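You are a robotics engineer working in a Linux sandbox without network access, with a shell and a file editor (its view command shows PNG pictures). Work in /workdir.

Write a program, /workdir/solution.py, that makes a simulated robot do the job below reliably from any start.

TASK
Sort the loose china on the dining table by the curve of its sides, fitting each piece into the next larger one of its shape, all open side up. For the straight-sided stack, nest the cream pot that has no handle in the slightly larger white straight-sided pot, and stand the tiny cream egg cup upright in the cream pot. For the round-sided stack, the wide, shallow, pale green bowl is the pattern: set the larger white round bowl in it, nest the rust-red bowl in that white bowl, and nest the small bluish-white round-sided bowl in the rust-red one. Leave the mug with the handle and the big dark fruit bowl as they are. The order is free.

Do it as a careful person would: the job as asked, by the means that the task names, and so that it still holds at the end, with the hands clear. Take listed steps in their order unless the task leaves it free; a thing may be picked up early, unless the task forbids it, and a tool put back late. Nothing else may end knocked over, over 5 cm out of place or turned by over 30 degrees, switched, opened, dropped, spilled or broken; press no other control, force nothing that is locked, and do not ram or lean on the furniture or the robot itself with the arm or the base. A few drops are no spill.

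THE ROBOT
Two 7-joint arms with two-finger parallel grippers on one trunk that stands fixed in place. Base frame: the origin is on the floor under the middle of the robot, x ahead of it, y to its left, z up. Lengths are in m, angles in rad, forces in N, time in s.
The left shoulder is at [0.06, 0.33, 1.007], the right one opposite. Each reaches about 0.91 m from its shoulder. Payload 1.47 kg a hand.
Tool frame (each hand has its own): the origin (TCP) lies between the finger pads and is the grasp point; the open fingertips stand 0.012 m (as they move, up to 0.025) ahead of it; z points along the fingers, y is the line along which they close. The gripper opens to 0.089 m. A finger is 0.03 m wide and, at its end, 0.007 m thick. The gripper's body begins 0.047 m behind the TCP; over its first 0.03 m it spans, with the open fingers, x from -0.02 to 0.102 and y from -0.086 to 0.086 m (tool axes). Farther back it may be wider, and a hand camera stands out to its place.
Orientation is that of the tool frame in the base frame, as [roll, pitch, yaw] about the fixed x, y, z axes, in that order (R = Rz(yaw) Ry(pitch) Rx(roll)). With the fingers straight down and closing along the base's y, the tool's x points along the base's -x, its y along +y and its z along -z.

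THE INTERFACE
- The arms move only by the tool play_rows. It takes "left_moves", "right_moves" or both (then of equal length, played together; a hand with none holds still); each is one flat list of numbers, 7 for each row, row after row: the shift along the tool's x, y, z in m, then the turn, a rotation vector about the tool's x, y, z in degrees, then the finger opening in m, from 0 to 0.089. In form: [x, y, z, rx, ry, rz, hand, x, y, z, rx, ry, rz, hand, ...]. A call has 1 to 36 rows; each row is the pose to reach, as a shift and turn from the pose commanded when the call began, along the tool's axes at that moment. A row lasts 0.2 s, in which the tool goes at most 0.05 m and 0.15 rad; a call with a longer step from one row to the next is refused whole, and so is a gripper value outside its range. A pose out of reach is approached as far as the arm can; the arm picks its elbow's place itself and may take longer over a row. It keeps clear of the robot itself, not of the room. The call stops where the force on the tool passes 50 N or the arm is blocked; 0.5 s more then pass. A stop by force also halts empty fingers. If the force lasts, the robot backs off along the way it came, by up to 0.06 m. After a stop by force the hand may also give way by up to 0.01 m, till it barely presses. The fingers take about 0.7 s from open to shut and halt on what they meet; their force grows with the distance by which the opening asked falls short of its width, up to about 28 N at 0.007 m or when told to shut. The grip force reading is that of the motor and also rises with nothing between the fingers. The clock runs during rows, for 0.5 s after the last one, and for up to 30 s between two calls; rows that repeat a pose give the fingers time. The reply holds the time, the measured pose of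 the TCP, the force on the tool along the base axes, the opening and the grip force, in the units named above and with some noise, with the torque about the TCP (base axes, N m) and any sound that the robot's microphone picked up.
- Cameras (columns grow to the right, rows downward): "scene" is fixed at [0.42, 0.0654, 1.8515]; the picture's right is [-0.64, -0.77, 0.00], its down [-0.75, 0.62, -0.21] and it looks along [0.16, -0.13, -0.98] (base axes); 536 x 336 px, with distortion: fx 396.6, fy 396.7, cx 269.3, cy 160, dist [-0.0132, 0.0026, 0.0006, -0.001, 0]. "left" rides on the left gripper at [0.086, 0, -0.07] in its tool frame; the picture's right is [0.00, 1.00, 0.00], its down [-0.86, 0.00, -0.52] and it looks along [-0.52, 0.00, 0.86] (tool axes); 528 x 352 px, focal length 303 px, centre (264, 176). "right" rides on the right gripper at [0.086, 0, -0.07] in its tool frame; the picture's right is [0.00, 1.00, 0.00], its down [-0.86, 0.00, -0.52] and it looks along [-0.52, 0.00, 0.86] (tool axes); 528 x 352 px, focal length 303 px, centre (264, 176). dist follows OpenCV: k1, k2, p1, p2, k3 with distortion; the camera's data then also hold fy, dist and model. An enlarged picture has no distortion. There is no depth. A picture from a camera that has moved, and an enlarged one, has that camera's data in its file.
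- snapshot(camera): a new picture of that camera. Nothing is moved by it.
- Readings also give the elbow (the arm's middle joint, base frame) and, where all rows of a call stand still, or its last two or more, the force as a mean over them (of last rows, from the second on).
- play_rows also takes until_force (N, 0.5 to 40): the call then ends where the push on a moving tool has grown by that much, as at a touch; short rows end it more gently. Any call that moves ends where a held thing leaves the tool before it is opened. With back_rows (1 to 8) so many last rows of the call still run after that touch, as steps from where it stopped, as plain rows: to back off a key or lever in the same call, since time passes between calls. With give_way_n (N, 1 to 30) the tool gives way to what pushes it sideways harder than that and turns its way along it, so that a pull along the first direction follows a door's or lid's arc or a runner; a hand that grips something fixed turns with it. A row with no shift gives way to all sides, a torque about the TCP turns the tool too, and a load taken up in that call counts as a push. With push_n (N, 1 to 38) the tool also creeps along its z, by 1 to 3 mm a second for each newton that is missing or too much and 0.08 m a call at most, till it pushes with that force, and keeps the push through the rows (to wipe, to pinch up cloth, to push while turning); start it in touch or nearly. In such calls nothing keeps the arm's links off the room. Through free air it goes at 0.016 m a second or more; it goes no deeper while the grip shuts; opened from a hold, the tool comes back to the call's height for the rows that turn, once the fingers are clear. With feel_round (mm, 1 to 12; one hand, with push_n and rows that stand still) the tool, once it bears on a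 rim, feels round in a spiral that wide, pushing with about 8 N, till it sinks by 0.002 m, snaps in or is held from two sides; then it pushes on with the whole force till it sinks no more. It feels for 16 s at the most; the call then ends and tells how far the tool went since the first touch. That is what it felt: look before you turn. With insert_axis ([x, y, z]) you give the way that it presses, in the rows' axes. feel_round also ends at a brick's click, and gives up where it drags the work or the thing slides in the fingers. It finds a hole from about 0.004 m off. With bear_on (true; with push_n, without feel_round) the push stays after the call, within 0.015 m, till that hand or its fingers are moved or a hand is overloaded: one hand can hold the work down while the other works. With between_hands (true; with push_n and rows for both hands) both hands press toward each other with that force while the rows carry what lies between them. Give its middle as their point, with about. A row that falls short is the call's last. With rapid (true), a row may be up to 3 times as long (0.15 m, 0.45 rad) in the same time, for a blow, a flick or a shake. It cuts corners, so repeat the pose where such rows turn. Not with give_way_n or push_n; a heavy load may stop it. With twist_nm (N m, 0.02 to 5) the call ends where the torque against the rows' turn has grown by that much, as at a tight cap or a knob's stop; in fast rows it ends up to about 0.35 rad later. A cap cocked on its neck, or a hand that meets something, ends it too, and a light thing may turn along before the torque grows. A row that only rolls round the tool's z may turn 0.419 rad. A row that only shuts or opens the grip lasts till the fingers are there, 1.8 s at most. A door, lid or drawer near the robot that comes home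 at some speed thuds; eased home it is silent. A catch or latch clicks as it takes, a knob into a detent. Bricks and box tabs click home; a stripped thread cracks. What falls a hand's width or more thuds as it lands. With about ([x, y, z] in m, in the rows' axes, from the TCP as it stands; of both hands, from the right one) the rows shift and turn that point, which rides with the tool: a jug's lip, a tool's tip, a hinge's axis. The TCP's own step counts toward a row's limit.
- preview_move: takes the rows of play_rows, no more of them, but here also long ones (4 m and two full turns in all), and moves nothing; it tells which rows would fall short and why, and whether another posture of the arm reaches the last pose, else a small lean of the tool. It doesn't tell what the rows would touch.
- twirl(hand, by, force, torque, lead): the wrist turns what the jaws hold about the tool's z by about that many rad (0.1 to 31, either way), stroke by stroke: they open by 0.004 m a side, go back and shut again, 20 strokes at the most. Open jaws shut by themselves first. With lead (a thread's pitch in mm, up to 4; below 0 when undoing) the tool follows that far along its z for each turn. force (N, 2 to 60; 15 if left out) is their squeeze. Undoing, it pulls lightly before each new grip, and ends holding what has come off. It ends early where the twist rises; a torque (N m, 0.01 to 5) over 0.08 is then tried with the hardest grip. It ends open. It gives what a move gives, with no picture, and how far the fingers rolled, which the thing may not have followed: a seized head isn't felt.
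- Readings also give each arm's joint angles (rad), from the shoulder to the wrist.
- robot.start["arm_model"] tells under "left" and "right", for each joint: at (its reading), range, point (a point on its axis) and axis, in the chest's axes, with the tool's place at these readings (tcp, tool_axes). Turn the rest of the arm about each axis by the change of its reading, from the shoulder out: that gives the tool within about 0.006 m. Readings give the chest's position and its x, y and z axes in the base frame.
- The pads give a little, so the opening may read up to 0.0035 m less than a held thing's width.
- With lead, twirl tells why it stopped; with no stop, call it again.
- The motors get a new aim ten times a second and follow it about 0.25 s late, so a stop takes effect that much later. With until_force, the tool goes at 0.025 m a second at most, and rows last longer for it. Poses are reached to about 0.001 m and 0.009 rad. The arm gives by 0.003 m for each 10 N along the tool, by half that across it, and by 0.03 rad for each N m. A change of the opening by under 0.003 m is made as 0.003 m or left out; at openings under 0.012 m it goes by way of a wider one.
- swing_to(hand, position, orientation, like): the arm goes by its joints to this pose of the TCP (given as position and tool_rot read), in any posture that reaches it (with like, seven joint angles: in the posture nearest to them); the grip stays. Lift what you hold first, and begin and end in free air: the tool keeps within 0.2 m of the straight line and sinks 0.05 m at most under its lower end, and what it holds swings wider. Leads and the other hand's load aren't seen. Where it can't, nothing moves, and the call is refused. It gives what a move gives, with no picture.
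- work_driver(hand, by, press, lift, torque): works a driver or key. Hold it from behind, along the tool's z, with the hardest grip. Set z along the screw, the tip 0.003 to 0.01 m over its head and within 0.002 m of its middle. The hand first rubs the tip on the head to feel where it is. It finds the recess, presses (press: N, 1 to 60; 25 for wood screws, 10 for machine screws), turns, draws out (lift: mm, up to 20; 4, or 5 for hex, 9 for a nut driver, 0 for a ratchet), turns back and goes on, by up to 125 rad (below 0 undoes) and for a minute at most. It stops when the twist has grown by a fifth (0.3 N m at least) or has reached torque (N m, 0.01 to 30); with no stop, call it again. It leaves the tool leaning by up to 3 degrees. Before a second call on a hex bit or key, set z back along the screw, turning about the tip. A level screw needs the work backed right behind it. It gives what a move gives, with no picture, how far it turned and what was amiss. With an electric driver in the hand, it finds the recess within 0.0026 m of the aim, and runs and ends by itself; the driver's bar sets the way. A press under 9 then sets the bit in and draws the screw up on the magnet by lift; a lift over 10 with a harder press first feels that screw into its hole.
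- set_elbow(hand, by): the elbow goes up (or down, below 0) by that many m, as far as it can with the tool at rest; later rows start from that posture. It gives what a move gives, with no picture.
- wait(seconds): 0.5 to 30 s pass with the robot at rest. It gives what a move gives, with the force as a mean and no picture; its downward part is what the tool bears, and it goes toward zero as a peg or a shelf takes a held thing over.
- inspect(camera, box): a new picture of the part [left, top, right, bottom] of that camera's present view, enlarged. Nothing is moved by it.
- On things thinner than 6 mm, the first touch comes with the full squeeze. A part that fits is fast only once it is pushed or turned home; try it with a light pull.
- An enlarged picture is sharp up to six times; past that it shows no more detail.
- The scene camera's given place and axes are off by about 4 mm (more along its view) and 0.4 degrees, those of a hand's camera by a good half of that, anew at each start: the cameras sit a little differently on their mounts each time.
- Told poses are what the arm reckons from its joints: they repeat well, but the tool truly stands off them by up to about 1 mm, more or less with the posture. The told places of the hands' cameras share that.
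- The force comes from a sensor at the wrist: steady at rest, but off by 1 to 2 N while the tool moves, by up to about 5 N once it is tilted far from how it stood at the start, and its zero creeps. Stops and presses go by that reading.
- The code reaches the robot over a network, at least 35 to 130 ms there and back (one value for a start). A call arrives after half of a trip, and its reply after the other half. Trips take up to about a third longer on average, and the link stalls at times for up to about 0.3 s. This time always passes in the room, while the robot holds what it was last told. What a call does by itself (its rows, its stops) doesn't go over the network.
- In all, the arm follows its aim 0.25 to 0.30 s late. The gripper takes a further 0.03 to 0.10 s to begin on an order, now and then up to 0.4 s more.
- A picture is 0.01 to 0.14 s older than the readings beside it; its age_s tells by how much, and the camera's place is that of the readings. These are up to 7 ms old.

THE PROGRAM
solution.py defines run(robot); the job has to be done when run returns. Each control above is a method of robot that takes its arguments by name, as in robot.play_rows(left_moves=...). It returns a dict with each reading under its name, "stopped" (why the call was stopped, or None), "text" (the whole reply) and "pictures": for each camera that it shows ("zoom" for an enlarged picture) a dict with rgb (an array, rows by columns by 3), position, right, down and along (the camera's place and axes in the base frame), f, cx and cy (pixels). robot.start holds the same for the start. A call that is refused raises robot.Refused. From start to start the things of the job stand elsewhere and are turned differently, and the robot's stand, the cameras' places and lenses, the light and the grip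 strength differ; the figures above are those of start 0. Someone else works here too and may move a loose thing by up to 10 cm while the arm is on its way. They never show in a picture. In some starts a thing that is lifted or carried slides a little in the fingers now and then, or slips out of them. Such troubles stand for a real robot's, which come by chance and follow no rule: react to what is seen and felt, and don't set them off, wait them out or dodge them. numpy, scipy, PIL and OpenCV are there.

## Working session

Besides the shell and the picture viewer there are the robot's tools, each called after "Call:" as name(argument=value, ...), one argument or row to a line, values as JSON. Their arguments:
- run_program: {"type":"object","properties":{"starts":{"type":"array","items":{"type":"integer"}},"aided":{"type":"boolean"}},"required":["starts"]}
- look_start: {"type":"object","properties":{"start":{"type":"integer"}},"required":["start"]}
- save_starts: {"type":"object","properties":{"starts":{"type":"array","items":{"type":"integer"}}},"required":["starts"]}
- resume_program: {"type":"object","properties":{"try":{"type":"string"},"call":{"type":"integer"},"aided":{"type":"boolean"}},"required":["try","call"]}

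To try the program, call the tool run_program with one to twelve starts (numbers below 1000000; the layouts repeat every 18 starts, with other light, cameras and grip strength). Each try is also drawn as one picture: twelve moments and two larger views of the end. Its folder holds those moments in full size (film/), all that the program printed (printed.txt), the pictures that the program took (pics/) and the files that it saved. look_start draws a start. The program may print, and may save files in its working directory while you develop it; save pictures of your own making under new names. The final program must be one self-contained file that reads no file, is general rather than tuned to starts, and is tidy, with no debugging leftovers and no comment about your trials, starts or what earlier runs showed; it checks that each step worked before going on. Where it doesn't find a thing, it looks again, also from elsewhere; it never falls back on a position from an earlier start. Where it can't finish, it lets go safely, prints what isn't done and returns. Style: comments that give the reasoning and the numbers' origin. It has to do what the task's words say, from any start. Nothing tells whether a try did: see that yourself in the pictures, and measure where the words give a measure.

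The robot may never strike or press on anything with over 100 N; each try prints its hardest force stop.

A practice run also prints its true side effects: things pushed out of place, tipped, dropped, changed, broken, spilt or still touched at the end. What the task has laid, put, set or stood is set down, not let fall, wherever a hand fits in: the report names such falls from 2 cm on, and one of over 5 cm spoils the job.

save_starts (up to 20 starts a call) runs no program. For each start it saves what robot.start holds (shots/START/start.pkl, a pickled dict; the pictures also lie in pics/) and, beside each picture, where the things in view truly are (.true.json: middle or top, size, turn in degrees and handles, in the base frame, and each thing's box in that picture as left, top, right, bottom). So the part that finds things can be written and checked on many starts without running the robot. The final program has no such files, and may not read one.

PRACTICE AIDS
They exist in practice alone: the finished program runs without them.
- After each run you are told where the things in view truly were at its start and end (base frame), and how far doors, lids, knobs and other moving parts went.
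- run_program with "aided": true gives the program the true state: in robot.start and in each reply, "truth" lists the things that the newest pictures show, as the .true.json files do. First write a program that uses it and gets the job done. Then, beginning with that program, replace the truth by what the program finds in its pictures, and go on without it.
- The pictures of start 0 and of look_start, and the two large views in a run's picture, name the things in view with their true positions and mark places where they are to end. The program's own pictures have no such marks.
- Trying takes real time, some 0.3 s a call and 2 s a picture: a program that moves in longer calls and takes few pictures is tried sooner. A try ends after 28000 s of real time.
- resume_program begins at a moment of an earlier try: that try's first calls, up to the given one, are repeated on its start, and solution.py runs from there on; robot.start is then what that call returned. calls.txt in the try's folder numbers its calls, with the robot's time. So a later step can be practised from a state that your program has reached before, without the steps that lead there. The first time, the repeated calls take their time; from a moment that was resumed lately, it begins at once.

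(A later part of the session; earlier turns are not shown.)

Call:
run_program(
  starts=[300,301,302,303,304,305,306,307,308,309,310,311],
)

```text
start 300: the program ran to its end; ended at 764 s after 467 calls; force stops 0; side effects: none; picture: runs/024_start300/film.png
truly, at the start (base frame, m): sugar pot middle [0.611, -0.113, 0.788], turned 107.0 degrees; sugar basin1 top [0.794, -0.13, 0.765], turned -2.0 degrees; egg cup middle [0.706, -0.024, 0.784], turned 139.0 degrees; counter sugar top [0.611, -0.113, 0.765], turned 107.0 degrees; cereal bowl middle [0.68, -0.28, 0.788], turned 90.0 degrees; pasta bowl4 top [0.86, 0.06, 0.767], turned 90.0 degrees; soup bowl middle [0.617, 0.106, 0.791], turned -168.0 degrees; cereal bowl4 top [0.68, -0.28, 0.767], turned 90.0 degrees; dessert dish middle [0.886, -0.345, 0.783], turned -97.0 degrees; soup bowl3 top [0.617, 0.106, 0.767], turned -168.0 degrees
truly, at the end (base frame, m): sugar pot middle [0.791, -0.129, 0.793], turned 141.0 degrees; egg cup middle [0.788, -0.13, 0.8], turned 104.0 degrees; cereal bowl middle [0.854, 0.065, 0.795], turned 129.0 degrees; pasta bowl4 top [0.86, 0.06, 0.767], turned 90.0 degrees; soup bowl middle [0.852, 0.067, 0.805], turned -76.0 degrees; cereal bowl4 top [0.854, 0.065, 0.774], turned 129.0 degrees; dessert dish middle [0.856, 0.066, 0.804], turned -41.0 degrees; soup bowl3 top [0.852, 0.067, 0.781], turned -76.0 degrees; napkin middle [0.729, -0.498, 0.761], its own corners [[0.868, -0.635, 0.761], [0.858, -0.36, 0.762], [0.591, -0.361, 0.766], [0.591, -0.639, 0.761]], 99% lying open
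truly, parts that move: right dining table drawer slides from 0 (shut) to 605 (open) mm: 0 at the start, 0 to 0 on the way, 0 at the end; left dining table drawer slides from 0 (shut) to 605 (open) mm: 0 at the start, 0 to 0 on the way, 0 at the end
The right arm sets the cream pot in the white pot.
The right arm sets the egg cup in the cream pot.
Setback: the right arm was stopped in row 9 (right hand): the held thing left the tool; the commanded pose is now the measured one.
Looking for the egg cup from elsewhere.
Setback: the egg cup is not to be seen.
Looking for the egg cup from elsewhere.
Setback: the egg cup is not to be seen.
Looking for the egg cup from elsewhere.
Setback: the egg cup is not to be seen.
Setback: the egg cup is not to be seen.
Setback: the egg cup is not to be seen.
Setback: the egg cup is not to be seen.
Setback: no arm can bring the egg cup to its place.
The left arm sets the white bowl in the pale green bowl.
The left arm sets the rust-red bowl in the white bowl.
The right arm sets the small bluish-white bowl in the rust-red bowl.
Setback: no arm can bring the egg cup to its place.
Setback: no arm can bring the egg cup to its place.
Setback: no arm can bring the egg cup to its place.
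Setback: no arm can bring the egg cup to its place.
Setback: no arm can bring the egg cup to its place.
Setback: no arm can bring the egg cup to its place.
Setback: no arm can bring the egg cup to its place.
Setback: no arm can bring the egg cup to its place.
Not done in the white pot: egg cup.

start 301: the program ran to its end; ended at 284 s after 204 calls; force stops 0; side effects: none; picture: runs/024_start301/film.png
truly, at the start (base frame, m): sugar pot middle [0.55, -0.083, 0.788], turned 53.0 degrees; sugar basin1 top [0.775, -0.169, 0.765], turned 179.0 degrees; egg cup middle [0.554, 0.044, 0.784], turned -6.0 degrees; counter sugar top [0.55, -0.083, 0.765], turned 53.0 degrees; cereal bowl middle [0.63, -0.23, 0.788], turned 90.0 degrees; pasta bowl4 top [0.81, 0.11, 0.767], turned 90.0 degrees; soup bowl middle [0.581, 0.207, 0.791], turned -173.0 degrees; cereal bowl4 top [0.63, -0.23, 0.767], turned 90.0 degrees; dessert dish middle [0.837, -0.315, 0.783], turned -50.0 degrees; soup bowl3 top [0.581, 0.207, 0.767], turned -173.0 degrees
truly, at the end (base frame, m): sugar pot middle [0.773, -0.174, 0.793], turned 113.0 degrees; sugar basin1 top [0.775, -0.17, 0.765], turned 178.0 degrees; egg cup middle [0.777, -0.168, 0.794], turned -50.0 degrees; counter sugar top [0.773, -0.174, 0.77], turned 113.0 degrees; cereal bowl middle [0.801, 0.108, 0.795], turned 104.0 degrees; pasta bowl4 top [0.81, 0.11, 0.767], turned 90.0 degrees; soup bowl middle [0.799, 0.108, 0.805], turned 100.0 degrees; cereal bowl4 top [0.801, 0.108, 0.774], turned 104.0 degrees; dessert dish middle [0.799, 0.108, 0.804], turned -152.0 degrees; soup bowl3 top [0.799, 0.108, 0.781], turned 100.0 degrees; napkin middle [0.679, -0.448, 0.761], its own corners [[0.818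, -0.585, 0.761], [0.808, -0.31, 0.762], [0.541, -0.311, 0.766], [0.541, -0.589, 0.761]], 99% lying open; napkin middle [0.697, 0.453, 0.761], its own corners [[0.867, 0.32, 0.762], [0.833, 0.6, 0.764], [0.547, 0.575, 0.761], [0.58, 0.296, 0.761]], 100% lying open
truly, parts that move: right dining table drawer slides from 0 (shut) to 605 (open) mm: 0 at the start, 0 to 0 on the way, 0 at the end
The right arm sets the cream pot in the white pot.
The right arm sets the egg cup in the cream pot.
The left arm sets the white bowl in the pale green bowl.
The left arm sets the rust-red bowl in the white bowl.
The right arm sets the small bluish-white bowl down for the other arm.
The left arm sets the small bluish-white bowl in the rust-red bowl.

start 302: the program ran to its end; ended at 296 s after 204 calls; force stops 0; side effects: none; picture: runs/024_start302/film.png
truly, at the start (base frame, m): sugar pot middle [0.632, -0.05, 0.788], turned 53.0 degrees; sugar basin1 top [0.807, -0.163, 0.765], turned 40.0 degrees; egg cup middle [0.526, -0.024, 0.784], turned -63.0 degrees; counter sugar top [0.632, -0.05, 0.765], turned 53.0 degrees; cereal bowl middle [0.63, -0.28, 0.788], turned 90.0 degrees; pasta bowl4 top [0.81, 0.06, 0.767], turned 90.0 degrees; soup bowl middle [0.594, 0.148, 0.791], turned -49.0 degrees; cereal bowl4 top [0.63, -0.28, 0.767], turned 90.0 degrees; dessert dish middle [0.8, -0.305, 0.783], turned -97.0 degrees; soup bowl3 top [0.594, 0.148, 0.767], turned -49.0 degrees
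truly, at the end (base frame, m): sugar pot middle [0.803, -0.161, 0.793], turned 6.0 degrees; sugar basin1 top [0.805, -0.166, 0.765], turned 40.0 degrees; egg cup middle [0.806, -0.162, 0.794], turned 40.0 degrees; counter sugar top [0.803, -0.161, 0.77], turned 6.0 degrees; cereal bowl middle [0.801, 0.063, 0.795], turned 108.0 degrees; pasta bowl4 top [0.81, 0.06, 0.767], turned 90.0 degrees; soup bowl middle [0.801, 0.062, 0.805], turned -142.0 degrees; cereal bowl4 top [0.801, 0.063, 0.774], turned 108.0 degrees; dessert dish middle [0.801, 0.064, 0.804], turned -53.0 degrees; soup bowl3 top [0.801, 0.062, 0.781], turned -142.0 degrees; napkin middle [0.679, -0.498, 0.761], its own corners [[0.818, -0.635, 0.761], [0.808, -0.36, 0.762], [0.541, -0.361, 0.766], [0.541, -0.639, 0.761]], 99% lying open
truly, parts that move: left dining table drawer slides from 0 (shut) to 605 (open) mm: 0 at the start, 0 to 0 on the way, 0 at the end
The right arm sets the cream pot in the white pot.
The right arm sets the egg cup in the cream pot.
The left arm sets the white bowl in the pale green bowl.
The left arm sets the rust-red bowl in the white bowl.
The right arm sets the small bluish-white bowl down for the other arm.
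The left arm sets the small bluish-white bowl in the rust-red bowl.

start 303: the program ran to its end; ended at 298 s after 204 calls; force stops 0; side effects: none; picture: runs/024_start303/film.png
truly, at the start (base frame, m): sugar pot middle [0.573, 0.015, 0.788], turned -113.0 degrees; sugar basin1 top [0.797, 0.006, 0.765], turned 140.0 degrees; egg cup middle [0.583, 0.131, 0.784], turned -76.0 degrees; counter sugar top [0.573, 0.015, 0.765], turned -113.0 degrees; cereal bowl middle [0.63, -0.13, 0.788], turned 90.0 degrees; pasta bowl4 top [0.81, 0.21, 0.767], turned 90.0 degrees; soup bowl middle [0.606, 0.26, 0.791], turned -80.0 degrees; cereal bowl4 top [0.63, -0.13, 0.767], turned 90.0 degrees; dessert dish middle [0.841, -0.209, 0.783], turned 57.0 degrees; soup bowl3 top [0.606, 0.26, 0.767], turned -80.0 degrees; napkin middle [0.679, -0.348, 0.761], its own corners [[0.818, -0.485, 0.761], [0.808, -0.21, 0.762], [0.541, -0.211, 0.766], [0.541, -0.489, 0.761]], 99% lying open
truly, at the end (base frame, m): sugar pot middle [0.793, 0.007, 0.793], turned -51.0 degrees; sugar basin1 top [0.797, 0.01, 0.765], turned 140.0 degrees; egg cup middle [0.798, 0.007, 0.794], turned -155.0 degrees; counter sugar top [0.793, 0.007, 0.77], turned -51.0 degrees; cereal bowl middle [0.8, 0.21, 0.795], turned 110.0 degrees; pasta bowl4 top [0.81, 0.21, 0.767], turned 90.0 degrees; soup bowl middle [0.8, 0.21, 0.805], turned -9.0 degrees; cereal bowl4 top [0.8, 0.21, 0.774], turned 110.0 degrees; dessert dish middle [0.799, 0.213, 0.804], turned 118.0 degrees; soup bowl3 top [0.8, 0.21, 0.781], turned -9.0 degrees; napkin middle [0.697, 0.552, 0.761], its own corners [[0.867, 0.42, 0.762], [0.833, 0.7, 0.764], [0.547, 0.674, 0.761], [0.58, 0.396, 0.761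]], 100% lying open
truly, parts that move: right dining table drawer slides from 0 (shut) to 605 (open) mm: 0 at the start, 0 to 0 on the way, 0 at the end
The left arm sets the cream pot in the white pot.
The left arm sets the egg cup in the cream pot.
The left arm sets the white bowl in the pale green bowl.
The left arm sets the rust-red bowl in the white bowl.
The right arm sets the small bluish-white bowl down for the other arm.
The left arm sets the small bluish-white bowl in the rust-red bowl.

start 304: the program ran to its end; ended at 359 s after 232 calls; force stops 0; side effects: none; picture: runs/024_start304/film.png
truly, at the start (base frame, m): sugar pot middle [0.562, -0.013, 0.788], turned -75.0 degrees; sugar basin1 top [0.787, -0.092, 0.765], turned 116.0 degrees; egg cup middle [0.549, 0.088, 0.784], turned 134.0 degrees; counter sugar top [0.562, -0.013, 0.765], turned -75.0 degrees; cereal bowl middle [0.63, -0.23, 0.788], turned 90.0 degrees; pasta bowl4 top [0.81, 0.11, 0.767], turned 90.0 degrees; soup bowl middle [0.61, 0.21, 0.791], turned 90.0 degrees; cereal bowl4 top [0.63, -0.23, 0.767], turned 90.0 degrees; dessert dish middle [0.816, -0.287, 0.783], turned -12.0 degrees; soup bowl3 top [0.61, 0.21, 0.767], turned 90.0 degrees
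truly, at the end (base frame, m): sugar pot middle [0.783, -0.092, 0.793], turned -156.0 degrees; sugar basin1 top [0.785, -0.096, 0.765], turned 115.0 degrees; egg cup middle [0.788, -0.091, 0.794], turned -177.0 degrees; counter sugar top [0.783, -0.092, 0.77], turned -156.0 degrees; cereal bowl middle [0.802, 0.113, 0.795], turned 128.0 degrees; pasta bowl4 top [0.81, 0.11, 0.767], turned 90.0 degrees; soup bowl middle [0.8, 0.113, 0.805], turned 10.0 degrees; cereal bowl4 top [0.802, 0.113, 0.774], turned 128.0 degrees; dessert dish middle [0.804, 0.111, 0.804], turned 115.0 degrees; soup bowl3 top [0.8, 0.113, 0.781], turned 10.0 degrees; napkin middle [0.679, -0.448, 0.761], its own corners [[0.818, -0.585, 0.761], [0.808, -0.31, 0.762], [0.541, -0.311, 0.766], [0.541, -0.589, 0.761]], 99% lying open; napkin middle [0.697, 0.453, 0.761], its own corners [[0.867, 0.32, 0.762], [0.833, 0.6, 0.764], [0.547, 0.575, 0.761], [0.58, 0.296, 0.761]], 100% lying open
truly, parts that move: right dining table drawer slides from 0 (shut) to 605 (open) mm: 0 at the start, 0 to 0 on the way, 0 at the end
The right arm sets the cream pot in the white pot.
The right arm sets the egg cup in the cream pot.
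The left arm sets the white bowl in the pale green bowl.
The left arm sets the rust-red bowl in the white bowl.
The right arm sets the small bluish-white bowl down for the other arm.
Setback: the right arm was stopped in row 10 (right hand): the held thing left the tool; the commanded pose is now the measured one.
The right arm sets the small bluish-white bowl down for the other arm.
The left arm sets the small bluish-white bowl in the rust-red bowl.

start 305: the program ran to its end; ended at 362 s after 254 calls; force stops 0; side effects: none; picture: runs/024_start305/film.png
truly, at the start (base frame, m): sugar pot middle [0.649, -0.075, 0.788], turned -177.0 degrees; sugar basin1 top [0.771, -0.178, 0.765], turned 103.0 degrees; egg cup middle [0.539, -0.019, 0.784], turned 118.0 degrees; counter sugar top [0.649, -0.075, 0.765], turned -177.0 degrees; cereal bowl middle [0.579, -0.28, 0.788], turned 109.0 degrees; pasta bowl4 top [0.81, 0.01, 0.767], turned 90.0 degrees; soup bowl middle [0.555, 0.105, 0.791], turned -91.0 degrees; cereal bowl4 top [0.579, -0.28, 0.767], turned 109.0 degrees; dessert dish middle [0.84, -0.421, 0.783], turned 117.0 degrees; soup bowl3 top [0.555, 0.105, 0.767], turned -91.0 degrees
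truly, at the end (base frame, m): sugar pot middle [0.767, -0.176, 0.793], turned 131.0 degrees; egg cup middle [0.77, -0.179, 0.794], turned 110.0 degrees; cereal bowl middle [0.806, 0.012, 0.795], turned -146.0 degrees; pasta bowl4 top [0.81, 0.01, 0.767], turned 90.0 degrees; soup bowl middle [0.804, 0.013, 0.805], turned 17.0 degrees; cereal bowl4 top [0.806, 0.012, 0.774], turned -146.0 degrees; dessert dish middle [0.81, 0.012, 0.804], turned -179.0 degrees; soup bowl3 top [0.804, 0.013, 0.781], turned 17.0 degrees; napkin middle [0.679, -0.548, 0.761], its own corners [[0.818, -0.685, 0.761], [0.808, -0.41, 0.762], [0.541, -0.411, 0.766], [0.541, -0.689, 0.761]], 99% lying open
truly, parts that move: right dining table drawer slides from 0 (shut) to 605 (open) mm: 0 at the start, 0 to 0 on the way, 0 at the end; left dining table drawer slides from 0 (shut) to 605 (open) mm: 0 at the start, 0 to 0 on the way, 0 at the end
The right arm sets the cream pot in the white pot.
The right arm sets the egg cup in the cream pot.
The left arm sets the white bowl in the pale green bowl.
Setback: the left arm was stopped in row 11 (left hand): the held thing left the tool; the commanded pose is now the measured one.
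The left arm sets the white bowl in the pale green bowl.
Setback: the white bowl slides in the fingers.
The right arm sets the white bowl in the pale green bowl.
Setback: the white bowl is not where it was.
The right arm sets the white bowl in the pale green bowl.
The left arm sets the rust-red bowl in the white bowl.
The right arm sets the small bluish-white bowl in the rust-red bowl.

start 306: the program ran to its end; ended at 302 s after 206 calls; force stops 0; side effects: none; picture: runs/024_start306/film.png
truly, at the start (base frame, m): sugar pot middle [0.532, 0.029, 0.788], turned -95.0 degrees; sugar basin1 top [0.748, -0.105, 0.765], turned 8.0 degrees; egg cup middle [0.53, -0.059, 0.784], turned 4.0 degrees; counter sugar top [0.532, 0.029, 0.765], turned -95.0 degrees; cereal bowl middle [0.589, -0.204, 0.788], turned 11.0 degrees; pasta bowl4 top [0.81, 0.11, 0.767], turned 90.0 degrees; soup bowl middle [0.597, 0.2, 0.791], turned 77.0 degrees; cereal bowl4 top [0.589, -0.204, 0.767], turned 11.0 degrees; dessert dish middle [0.834, -0.292, 0.783], turned 1.0 degrees; soup bowl3 top [0.597, 0.2, 0.767], turned 77.0 degrees; napkin middle [0.679, -0.448, 0.761], its own corners [[0.818, -0.585, 0.761], [0.808, -0.31, 0.762], [0.541, -0.311, 0.766], [0.541, -0.589, 0.761]], 99% lying open; sugar basin middle [0.748, -0.105, 0.79], turned 8.0 degrees; mug middle [0.87, -0.481, 0.805], turned 90.0 degrees
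truly, at the end (base frame, m): sugar pot middle [0.746, -0.111, 0.793], turned 155.0 degrees; sugar basin1 top [0.746, -0.107, 0.765], turned 8.0 degrees; egg cup middle [0.749, -0.107, 0.794], turned -65.0 degrees; counter sugar top [0.746, -0.111, 0.77], turned 155.0 degrees; cereal bowl middle [0.799, 0.112, 0.795], turned 49.0 degrees; pasta bowl4 top [0.81, 0.11, 0.767], turned 90.0 degrees; soup bowl middle [0.798, 0.112, 0.805], turned -17.0 degrees; cereal bowl4 top [0.799, 0.112, 0.774], turned 49.0 degrees; dessert dish middle [0.796, 0.115, 0.804], turned 53.0 degrees; soup bowl3 top [0.798, 0.112, 0.781], turned -17.0 degrees; napkin middle [0.679, -0.448, 0.761], its own corners [[0.818, -0.585, 0.761], [0.808, -0.31, 0.762], [0.541, -0.311, 0.766], [0.541, -0.589, 0.761]], 99% lying open; napkin middle [0.697, 0.453, 0.761], its own corners [[0.867, 0.32, 0.762], [0.833, 0.6, 0.764], [0.547, 0.575, 0.761], [0.58, 0.296, 0.761]], 100% lying open
The right arm sets the cream pot in the white pot.
The right arm sets the egg cup in the cream pot.
The left arm sets the white bowl in the pale green bowl.
The left arm sets the rust-red bowl in the white bowl.
The right arm sets the small bluish-white bowl down for the other arm.
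The left arm sets the small bluish-white bowl in the rust-red bowl.

start 307: the program ran to its end; ended at 300 s after 178 calls; force stops 0; side effects: none; picture: runs/024_start307/film.png
truly, at the start (base frame, m): sugar pot middle [0.68, -0.14, 0.788], turned 22.0 degrees; sugar basin1 top [0.82, -0.21, 0.765], turned 90.0 degrees; egg cup middle [0.579, -0.193, 0.784], turned -80.0 degrees; counter sugar top [0.68, -0.14, 0.765], turned 22.0 degrees; cereal bowl middle [0.68, -0.33, 0.788], turned 90.0 degrees; pasta bowl4 top [0.86, 0.01, 0.767], turned 90.0 degrees; soup bowl middle [0.607, 0.118, 0.791], turned 96.0 degrees; cereal bowl4 top [0.68, -0.33, 0.767], turned 90.0 degrees; dessert dish middle [0.856, -0.352, 0.783], turned 109.0 degrees; soup bowl3 top [0.607, 0.118, 0.767], turned 96.0 degrees
truly, at the end (base frame, m): sugar pot middle [0.82, -0.216, 0.793], turned -26.0 degrees; sugar basin1 top [0.819, -0.215, 0.765], turned 86.0 degrees; egg cup middle [0.822, -0.213, 0.794], turned -148.0 degrees; counter sugar top [0.82, -0.216, 0.77], turned -26.0 degrees; cereal bowl middle [0.851, 0.009, 0.795], turned 177.0 degrees; pasta bowl4 top [0.86, 0.01, 0.767], turned 90.0 degrees; soup bowl middle [0.85, 0.009, 0.805], turned 15.0 degrees; cereal bowl4 top [0.851, 0.009, 0.774], turned 177.0 degrees; dessert dish middle [0.856, 0.008, 0.804], turned 95.0 degrees; soup bowl3 top [0.85, 0.009, 0.781], turned 15.0 degrees; napkin middle [0.729, -0.548, 0.761], its own corners [[0.868, -0.685, 0.761], [0.858, -0.41, 0.762], [0.591, -0.411, 0.766], [0.591, -0.689, 0.761]], 99% lying open
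truly, parts that move: left dining table drawer slides from 0 (shut) to 605 (open) mm: 0 at the start, 0 to 0 on the way, 0 at the end
The right arm sets the cream pot in the white pot.
The right arm sets the egg cup in the cream pot.
The right arm sets the white bowl in the pale green bowl.
The left arm sets the rust-red bowl in the white bowl.
The right arm sets the small bluish-white bowl in the rust-red bowl.

start 308: the program ran to its end; ended at 780 s after 498 calls; force stops 0; side effects: none; picture: runs/024_start308/film.png
truly, at the start (base frame, m): sugar pot middle [0.536, -0.037, 0.788], turned -85.0 degrees; sugar basin1 top [0.821, -0.138, 0.765], turned 3.0 degrees; egg cup middle [0.588, 0.055, 0.784], turned 166.0 degrees; counter sugar top [0.536, -0.037, 0.765], turned -85.0 degrees; cereal bowl middle [0.63, -0.23, 0.788], turned 90.0 degrees; pasta bowl4 top [0.81, 0.11, 0.767], turned 90.0 degrees; soup bowl middle [0.605, 0.188, 0.791], turned 100.0 degrees; cereal bowl4 top [0.63, -0.23, 0.767], turned 90.0 degrees; dessert dish middle [0.817, -0.265, 0.783], turned 2.0 degrees; soup bowl3 top [0.605, 0.188, 0.767], turned 100.0 degrees
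truly, at the end (base frame, m): sugar pot middle [0.822, -0.139, 0.793], turned -180.0 degrees; sugar basin1 top [0.819, -0.141, 0.765], turned 3.0 degrees; egg cup middle [0.733, 0.007, 0.782], turned -179.0 degrees; counter sugar top [0.822, -0.139, 0.77], turned -180.0 degrees; cereal bowl middle [0.8, 0.113, 0.795], turned 108.0 degrees; pasta bowl4 top [0.81, 0.11, 0.767], turned 90.0 degrees; soup bowl middle [0.8, 0.113, 0.805], turned 159.0 degrees; cereal bowl4 top [0.8, 0.113, 0.774], turned 108.0 degrees; dessert dish middle [0.799, 0.113, 0.804], turned -102.0 degrees; soup bowl3 top [0.8, 0.113, 0.781], turned 159.0 degrees; napkin middle [0.679, -0.448, 0.761], its own corners [[0.818, -0.585, 0.761], [0.808, -0.31, 0.762], [0.541, -0.311, 0.766], [0.541, -0.589, 0.761]], 99% lying open; napkin middle [0.697, 0.453, 0.761], its own corners [[0.867, 0.32, 0.762], [0.833, 0.6, 0.764], [0.547, 0.575, 0.761], [0.58, 0.296, 0.761]], 100% lying open
The right arm sets the cream pot in the white pot.
The right arm sets the egg cup in the cream pot.
Setback: the egg cup is not where it was.
The right arm sets the egg cup in the cream pot.
Setback: the right arm was stopped in row 14 (right hand): the held thing left the tool; the commanded pose is now the measured one.
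Setback: row 1 steps farther than a row can; nothing moved.
Looking for the egg cup from elsewhere.
Setback: the egg cup is not to be seen.
Looking for the egg cup from elsewhere.
Setback: the egg cup is not to be seen.
Looking for the egg cup from elsewhere.
Setback: the egg cup is not to be seen.
Setback: the egg cup is not to be seen.
Setback: the egg cup is not to be seen.
The left arm sets the white bowl in the pale green bowl.
The left arm sets the rust-red bowl in the white bowl.
The right arm sets the small bluish-white bowl down for the other arm.
The left arm sets the small bluish-white bowl in the rust-red bowl.
Setback: the egg cup is not to be seen.
Setback: the egg cup is not to be seen.
Setback: the egg cup is not to be seen.
Setback: the egg cup is not to be seen.
Setback: the egg cup is not to be seen.
Setback: the egg cup is not to be seen.
Setback: the egg cup is not to be seen.
Setback: the egg cup is not to be seen.
Not done in the white pot: egg cup.

start 309: the program ran to its end; ended at 292 s after 205 calls; force stops 0; side effects: none; picture: runs/024_start309/film.png
truly, at the start (base frame, m): sugar pot middle [0.552, -0.004, 0.788], turned 83.0 degrees; sugar basin1 top [0.816, -0.137, 0.765], turned 24.0 degrees; egg cup middle [0.644, 0.028, 0.784], turned 156.0 degrees; counter sugar top [0.552, -0.004, 0.765], turned 83.0 degrees; cereal bowl middle [0.63, -0.23, 0.788], turned 90.0 degrees; pasta bowl4 top [0.81, 0.11, 0.767], turned 90.0 degrees; soup bowl middle [0.61, 0.21, 0.791], turned 90.0 degrees; cereal bowl4 top [0.63, -0.23, 0.767], turned 90.0 degrees; dessert dish middle [0.817, -0.304, 0.783], turned -161.0 degrees; soup bowl3 top [0.61, 0.21, 0.767], turned 90.0 degrees
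truly, at the end (base frame, m): sugar pot middle [0.815, -0.144, 0.793], turned 119.0 degrees; sugar basin1 top [0.815, -0.14, 0.765], turned 24.0 degrees; egg cup middle [0.82, -0.137, 0.794], turned 160.0 degrees; counter sugar top [0.815, -0.144, 0.77], turned 119.0 degrees; cereal bowl middle [0.802, 0.111, 0.795], turned 107.0 degrees; pasta bowl4 top [0.81, 0.11, 0.767], turned 90.0 degrees; soup bowl middle [0.802, 0.112, 0.805], turned 25.0 degrees; cereal bowl4 top [0.802, 0.111, 0.774], turned 107.0 degrees; dessert dish middle [0.803, 0.112, 0.804], turned 92.0 degrees; soup bowl3 top [0.802, 0.112, 0.781], turned 25.0 degrees; napkin middle [0.679, -0.448, 0.761], its own corners [[0.818, -0.585, 0.761], [0.808, -0.31, 0.762], [0.541, -0.311, 0.766], [0.541, -0.589, 0.761]], 99% lying open; napkin middle [0.697, 0.452, 0.761], its own corners [[0.867, 0.32, 0.762], [0.833, 0.6, 0.764], [0.547, 0.574, 0.761], [0.58, 0.296, 0.761]], 100% lying open
truly, parts that move: right dining table drawer slides from 0 (shut) to 605 (open) mm: 0 at the start, 0 to 0 on the way, 0 at the end; left dining table drawer slides from 0 (shut) to 605 (open) mm: 0 at the start, 0 to 0 on the way, 0 at the end
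The right arm sets the cream pot in the white pot.
The right arm sets the egg cup in the cream pot.
The left arm sets the white bowl in the pale green bowl.
The left arm sets the rust-red bowl in the white bowl.
The right arm sets the small bluish-white bowl down for the other arm.
The left arm sets the small bluish-white bowl in the rust-red bowl.

start 310: the program ran to its end; ended at 283 s after 204 calls; force stops 0; side effects: none; picture: runs/024_start310/film.png
truly, at the start (base frame, m): sugar pot middle [0.587, 0.036, 0.788], turned -4.0 degrees; sugar basin1 top [0.738, 0.031, 0.765], turned -105.0 degrees; egg cup middle [0.612, 0.176, 0.784], turned 151.0 degrees; counter sugar top [0.587, 0.036, 0.765], turned -4.0 degrees; cereal bowl middle [0.572, -0.111, 0.788], turned -4.0 degrees; pasta bowl4 top [0.81, 0.21, 0.767], turned 90.0 degrees; soup bowl middle [0.578, 0.312, 0.791], turned 99.0 degrees; cereal bowl4 top [0.572, -0.111, 0.767], turned -4.0 degrees; dessert dish middle [0.851, -0.243, 0.783], turned 9.0 degrees; soup bowl3 top [0.578, 0.312, 0.767], turned 99.0 degrees; sugar basin middle [0.738, 0.031, 0.79], turned -105.0 degrees
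truly, at the end (base frame, m): sugar pot middle [0.735, 0.036, 0.793], turned 91.0 degrees; sugar basin1 top [0.733, 0.032, 0.765], turned -105.0 degrees; egg cup middle [0.737, 0.032, 0.794], turned 158.0 degrees; counter sugar top [0.735, 0.036, 0.77], turned 91.0 degrees; cereal bowl middle [0.799, 0.213, 0.795], turned 65.0 degrees; pasta bowl4 top [0.81, 0.21, 0.767], turned 90.0 degrees; soup bowl middle [0.798, 0.212, 0.805], turned 64.0 degrees; cereal bowl4 top [0.799, 0.213, 0.774], turned 65.0 degrees; dessert dish middle [0.795, 0.212, 0.804], turned 21.0 degrees; soup bowl3 top [0.798, 0.212, 0.781], turned 64.0 degrees; napkin middle [0.697, 0.552, 0.761], its own corners [[0.867, 0.42, 0.762], [0.833, 0.7, 0.764], [0.547, 0.674, 0.761], [0.58, 0.396, 0.761]], 100% lying open
truly, parts that move: right dining table drawer slides from 0 (shut) to 605 (open) mm: 0 at the start, 0 to 0 on the way, 0 at the end; left dining table drawer slides from 0 (shut) to 605 (open) mm: 0 at the start, 0 to 0 on the way, 0 at the end
The left arm sets the cream pot in the white pot.
The left arm sets the egg cup in the cream pot.
The left arm sets the white bowl in the pale green bowl.
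The left arm sets the rust-red bowl in the white bowl.
The right arm sets the small bluish-white bowl down for the other arm.
The left arm sets the small bluish-white bowl in the rust-red bowl.

start 311: the program ran to its end; ended at 289 s after 206 calls; force stops 0; side effects: none; picture: runs/024_start311/film.png
truly, at the start (base frame, m): sugar pot middle [0.604, -0.084, 0.788], turned 19.0 degrees; sugar basin1 top [0.743, -0.072, 0.765], turned -167.0 degrees; egg cup middle [0.59, 0.035, 0.784], turned -152.0 degrees; counter sugar top [0.604, -0.084, 0.765], turned 19.0 degrees; cereal bowl middle [0.607, -0.228, 0.788], turned -176.0 degrees; pasta bowl4 top [0.81, 0.11, 0.767], turned 90.0 degrees; soup bowl middle [0.562, 0.186, 0.791], turned 176.0 degrees; cereal bowl4 top [0.607, -0.228, 0.767], turned -176.0 degrees; dessert dish middle [0.799, -0.217, 0.783], turned 160.0 degrees; soup bowl3 top [0.562, 0.186, 0.767], turned 176.0 degrees
truly, at the end (base frame, m): sugar pot middle [0.741, -0.075, 0.793], turned 102.0 degrees; sugar basin1 top [0.737, -0.073, 0.765], turned -167.0 degrees; egg cup middle [0.742, -0.071, 0.794], turned 174.0 degrees; counter sugar top [0.741, -0.075, 0.77], turned 102.0 degrees; cereal bowl middle [0.798, 0.112, 0.795], turned -125.0 degrees; pasta bowl4 top [0.81, 0.11, 0.767], turned 90.0 degrees; soup bowl middle [0.799, 0.11, 0.805], turned 64.0 degrees; cereal bowl4 top [0.798, 0.112, 0.774], turned -125.0 degrees; dessert dish middle [0.801, 0.111, 0.804], turned 178.0 degrees; soup bowl3 top [0.799, 0.11, 0.781], turned 64.0 degrees; napkin middle [0.679, -0.448, 0.761], its own corners [[0.818, -0.585, 0.761], [0.808, -0.31, 0.762], [0.541, -0.311, 0.766], [0.541, -0.589, 0.761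]], 99% lying open; napkin middle [0.697, 0.453, 0.761], its own corners [[0.867, 0.32, 0.762], [0.833, 0.6, 0.764], [0.547, 0.575, 0.761], [0.58, 0.296, 0.761]], 100% lying open
truly, parts that move: right dining table drawer slides from 0 (shut) to 605 (open) mm: 0 at the start, 0 to 0 on the way, 0 at the end
The right arm sets the cream pot in the white pot.
The right arm sets the egg cup in the cream pot.
The left arm sets the white bowl in the pale green bowl.
The left arm sets the rust-red bowl in the white bowl.
The right arm sets the small bluish-white bowl down for the other arm.
The left arm sets the small bluish-white bowl in the rust-red bowl.
```

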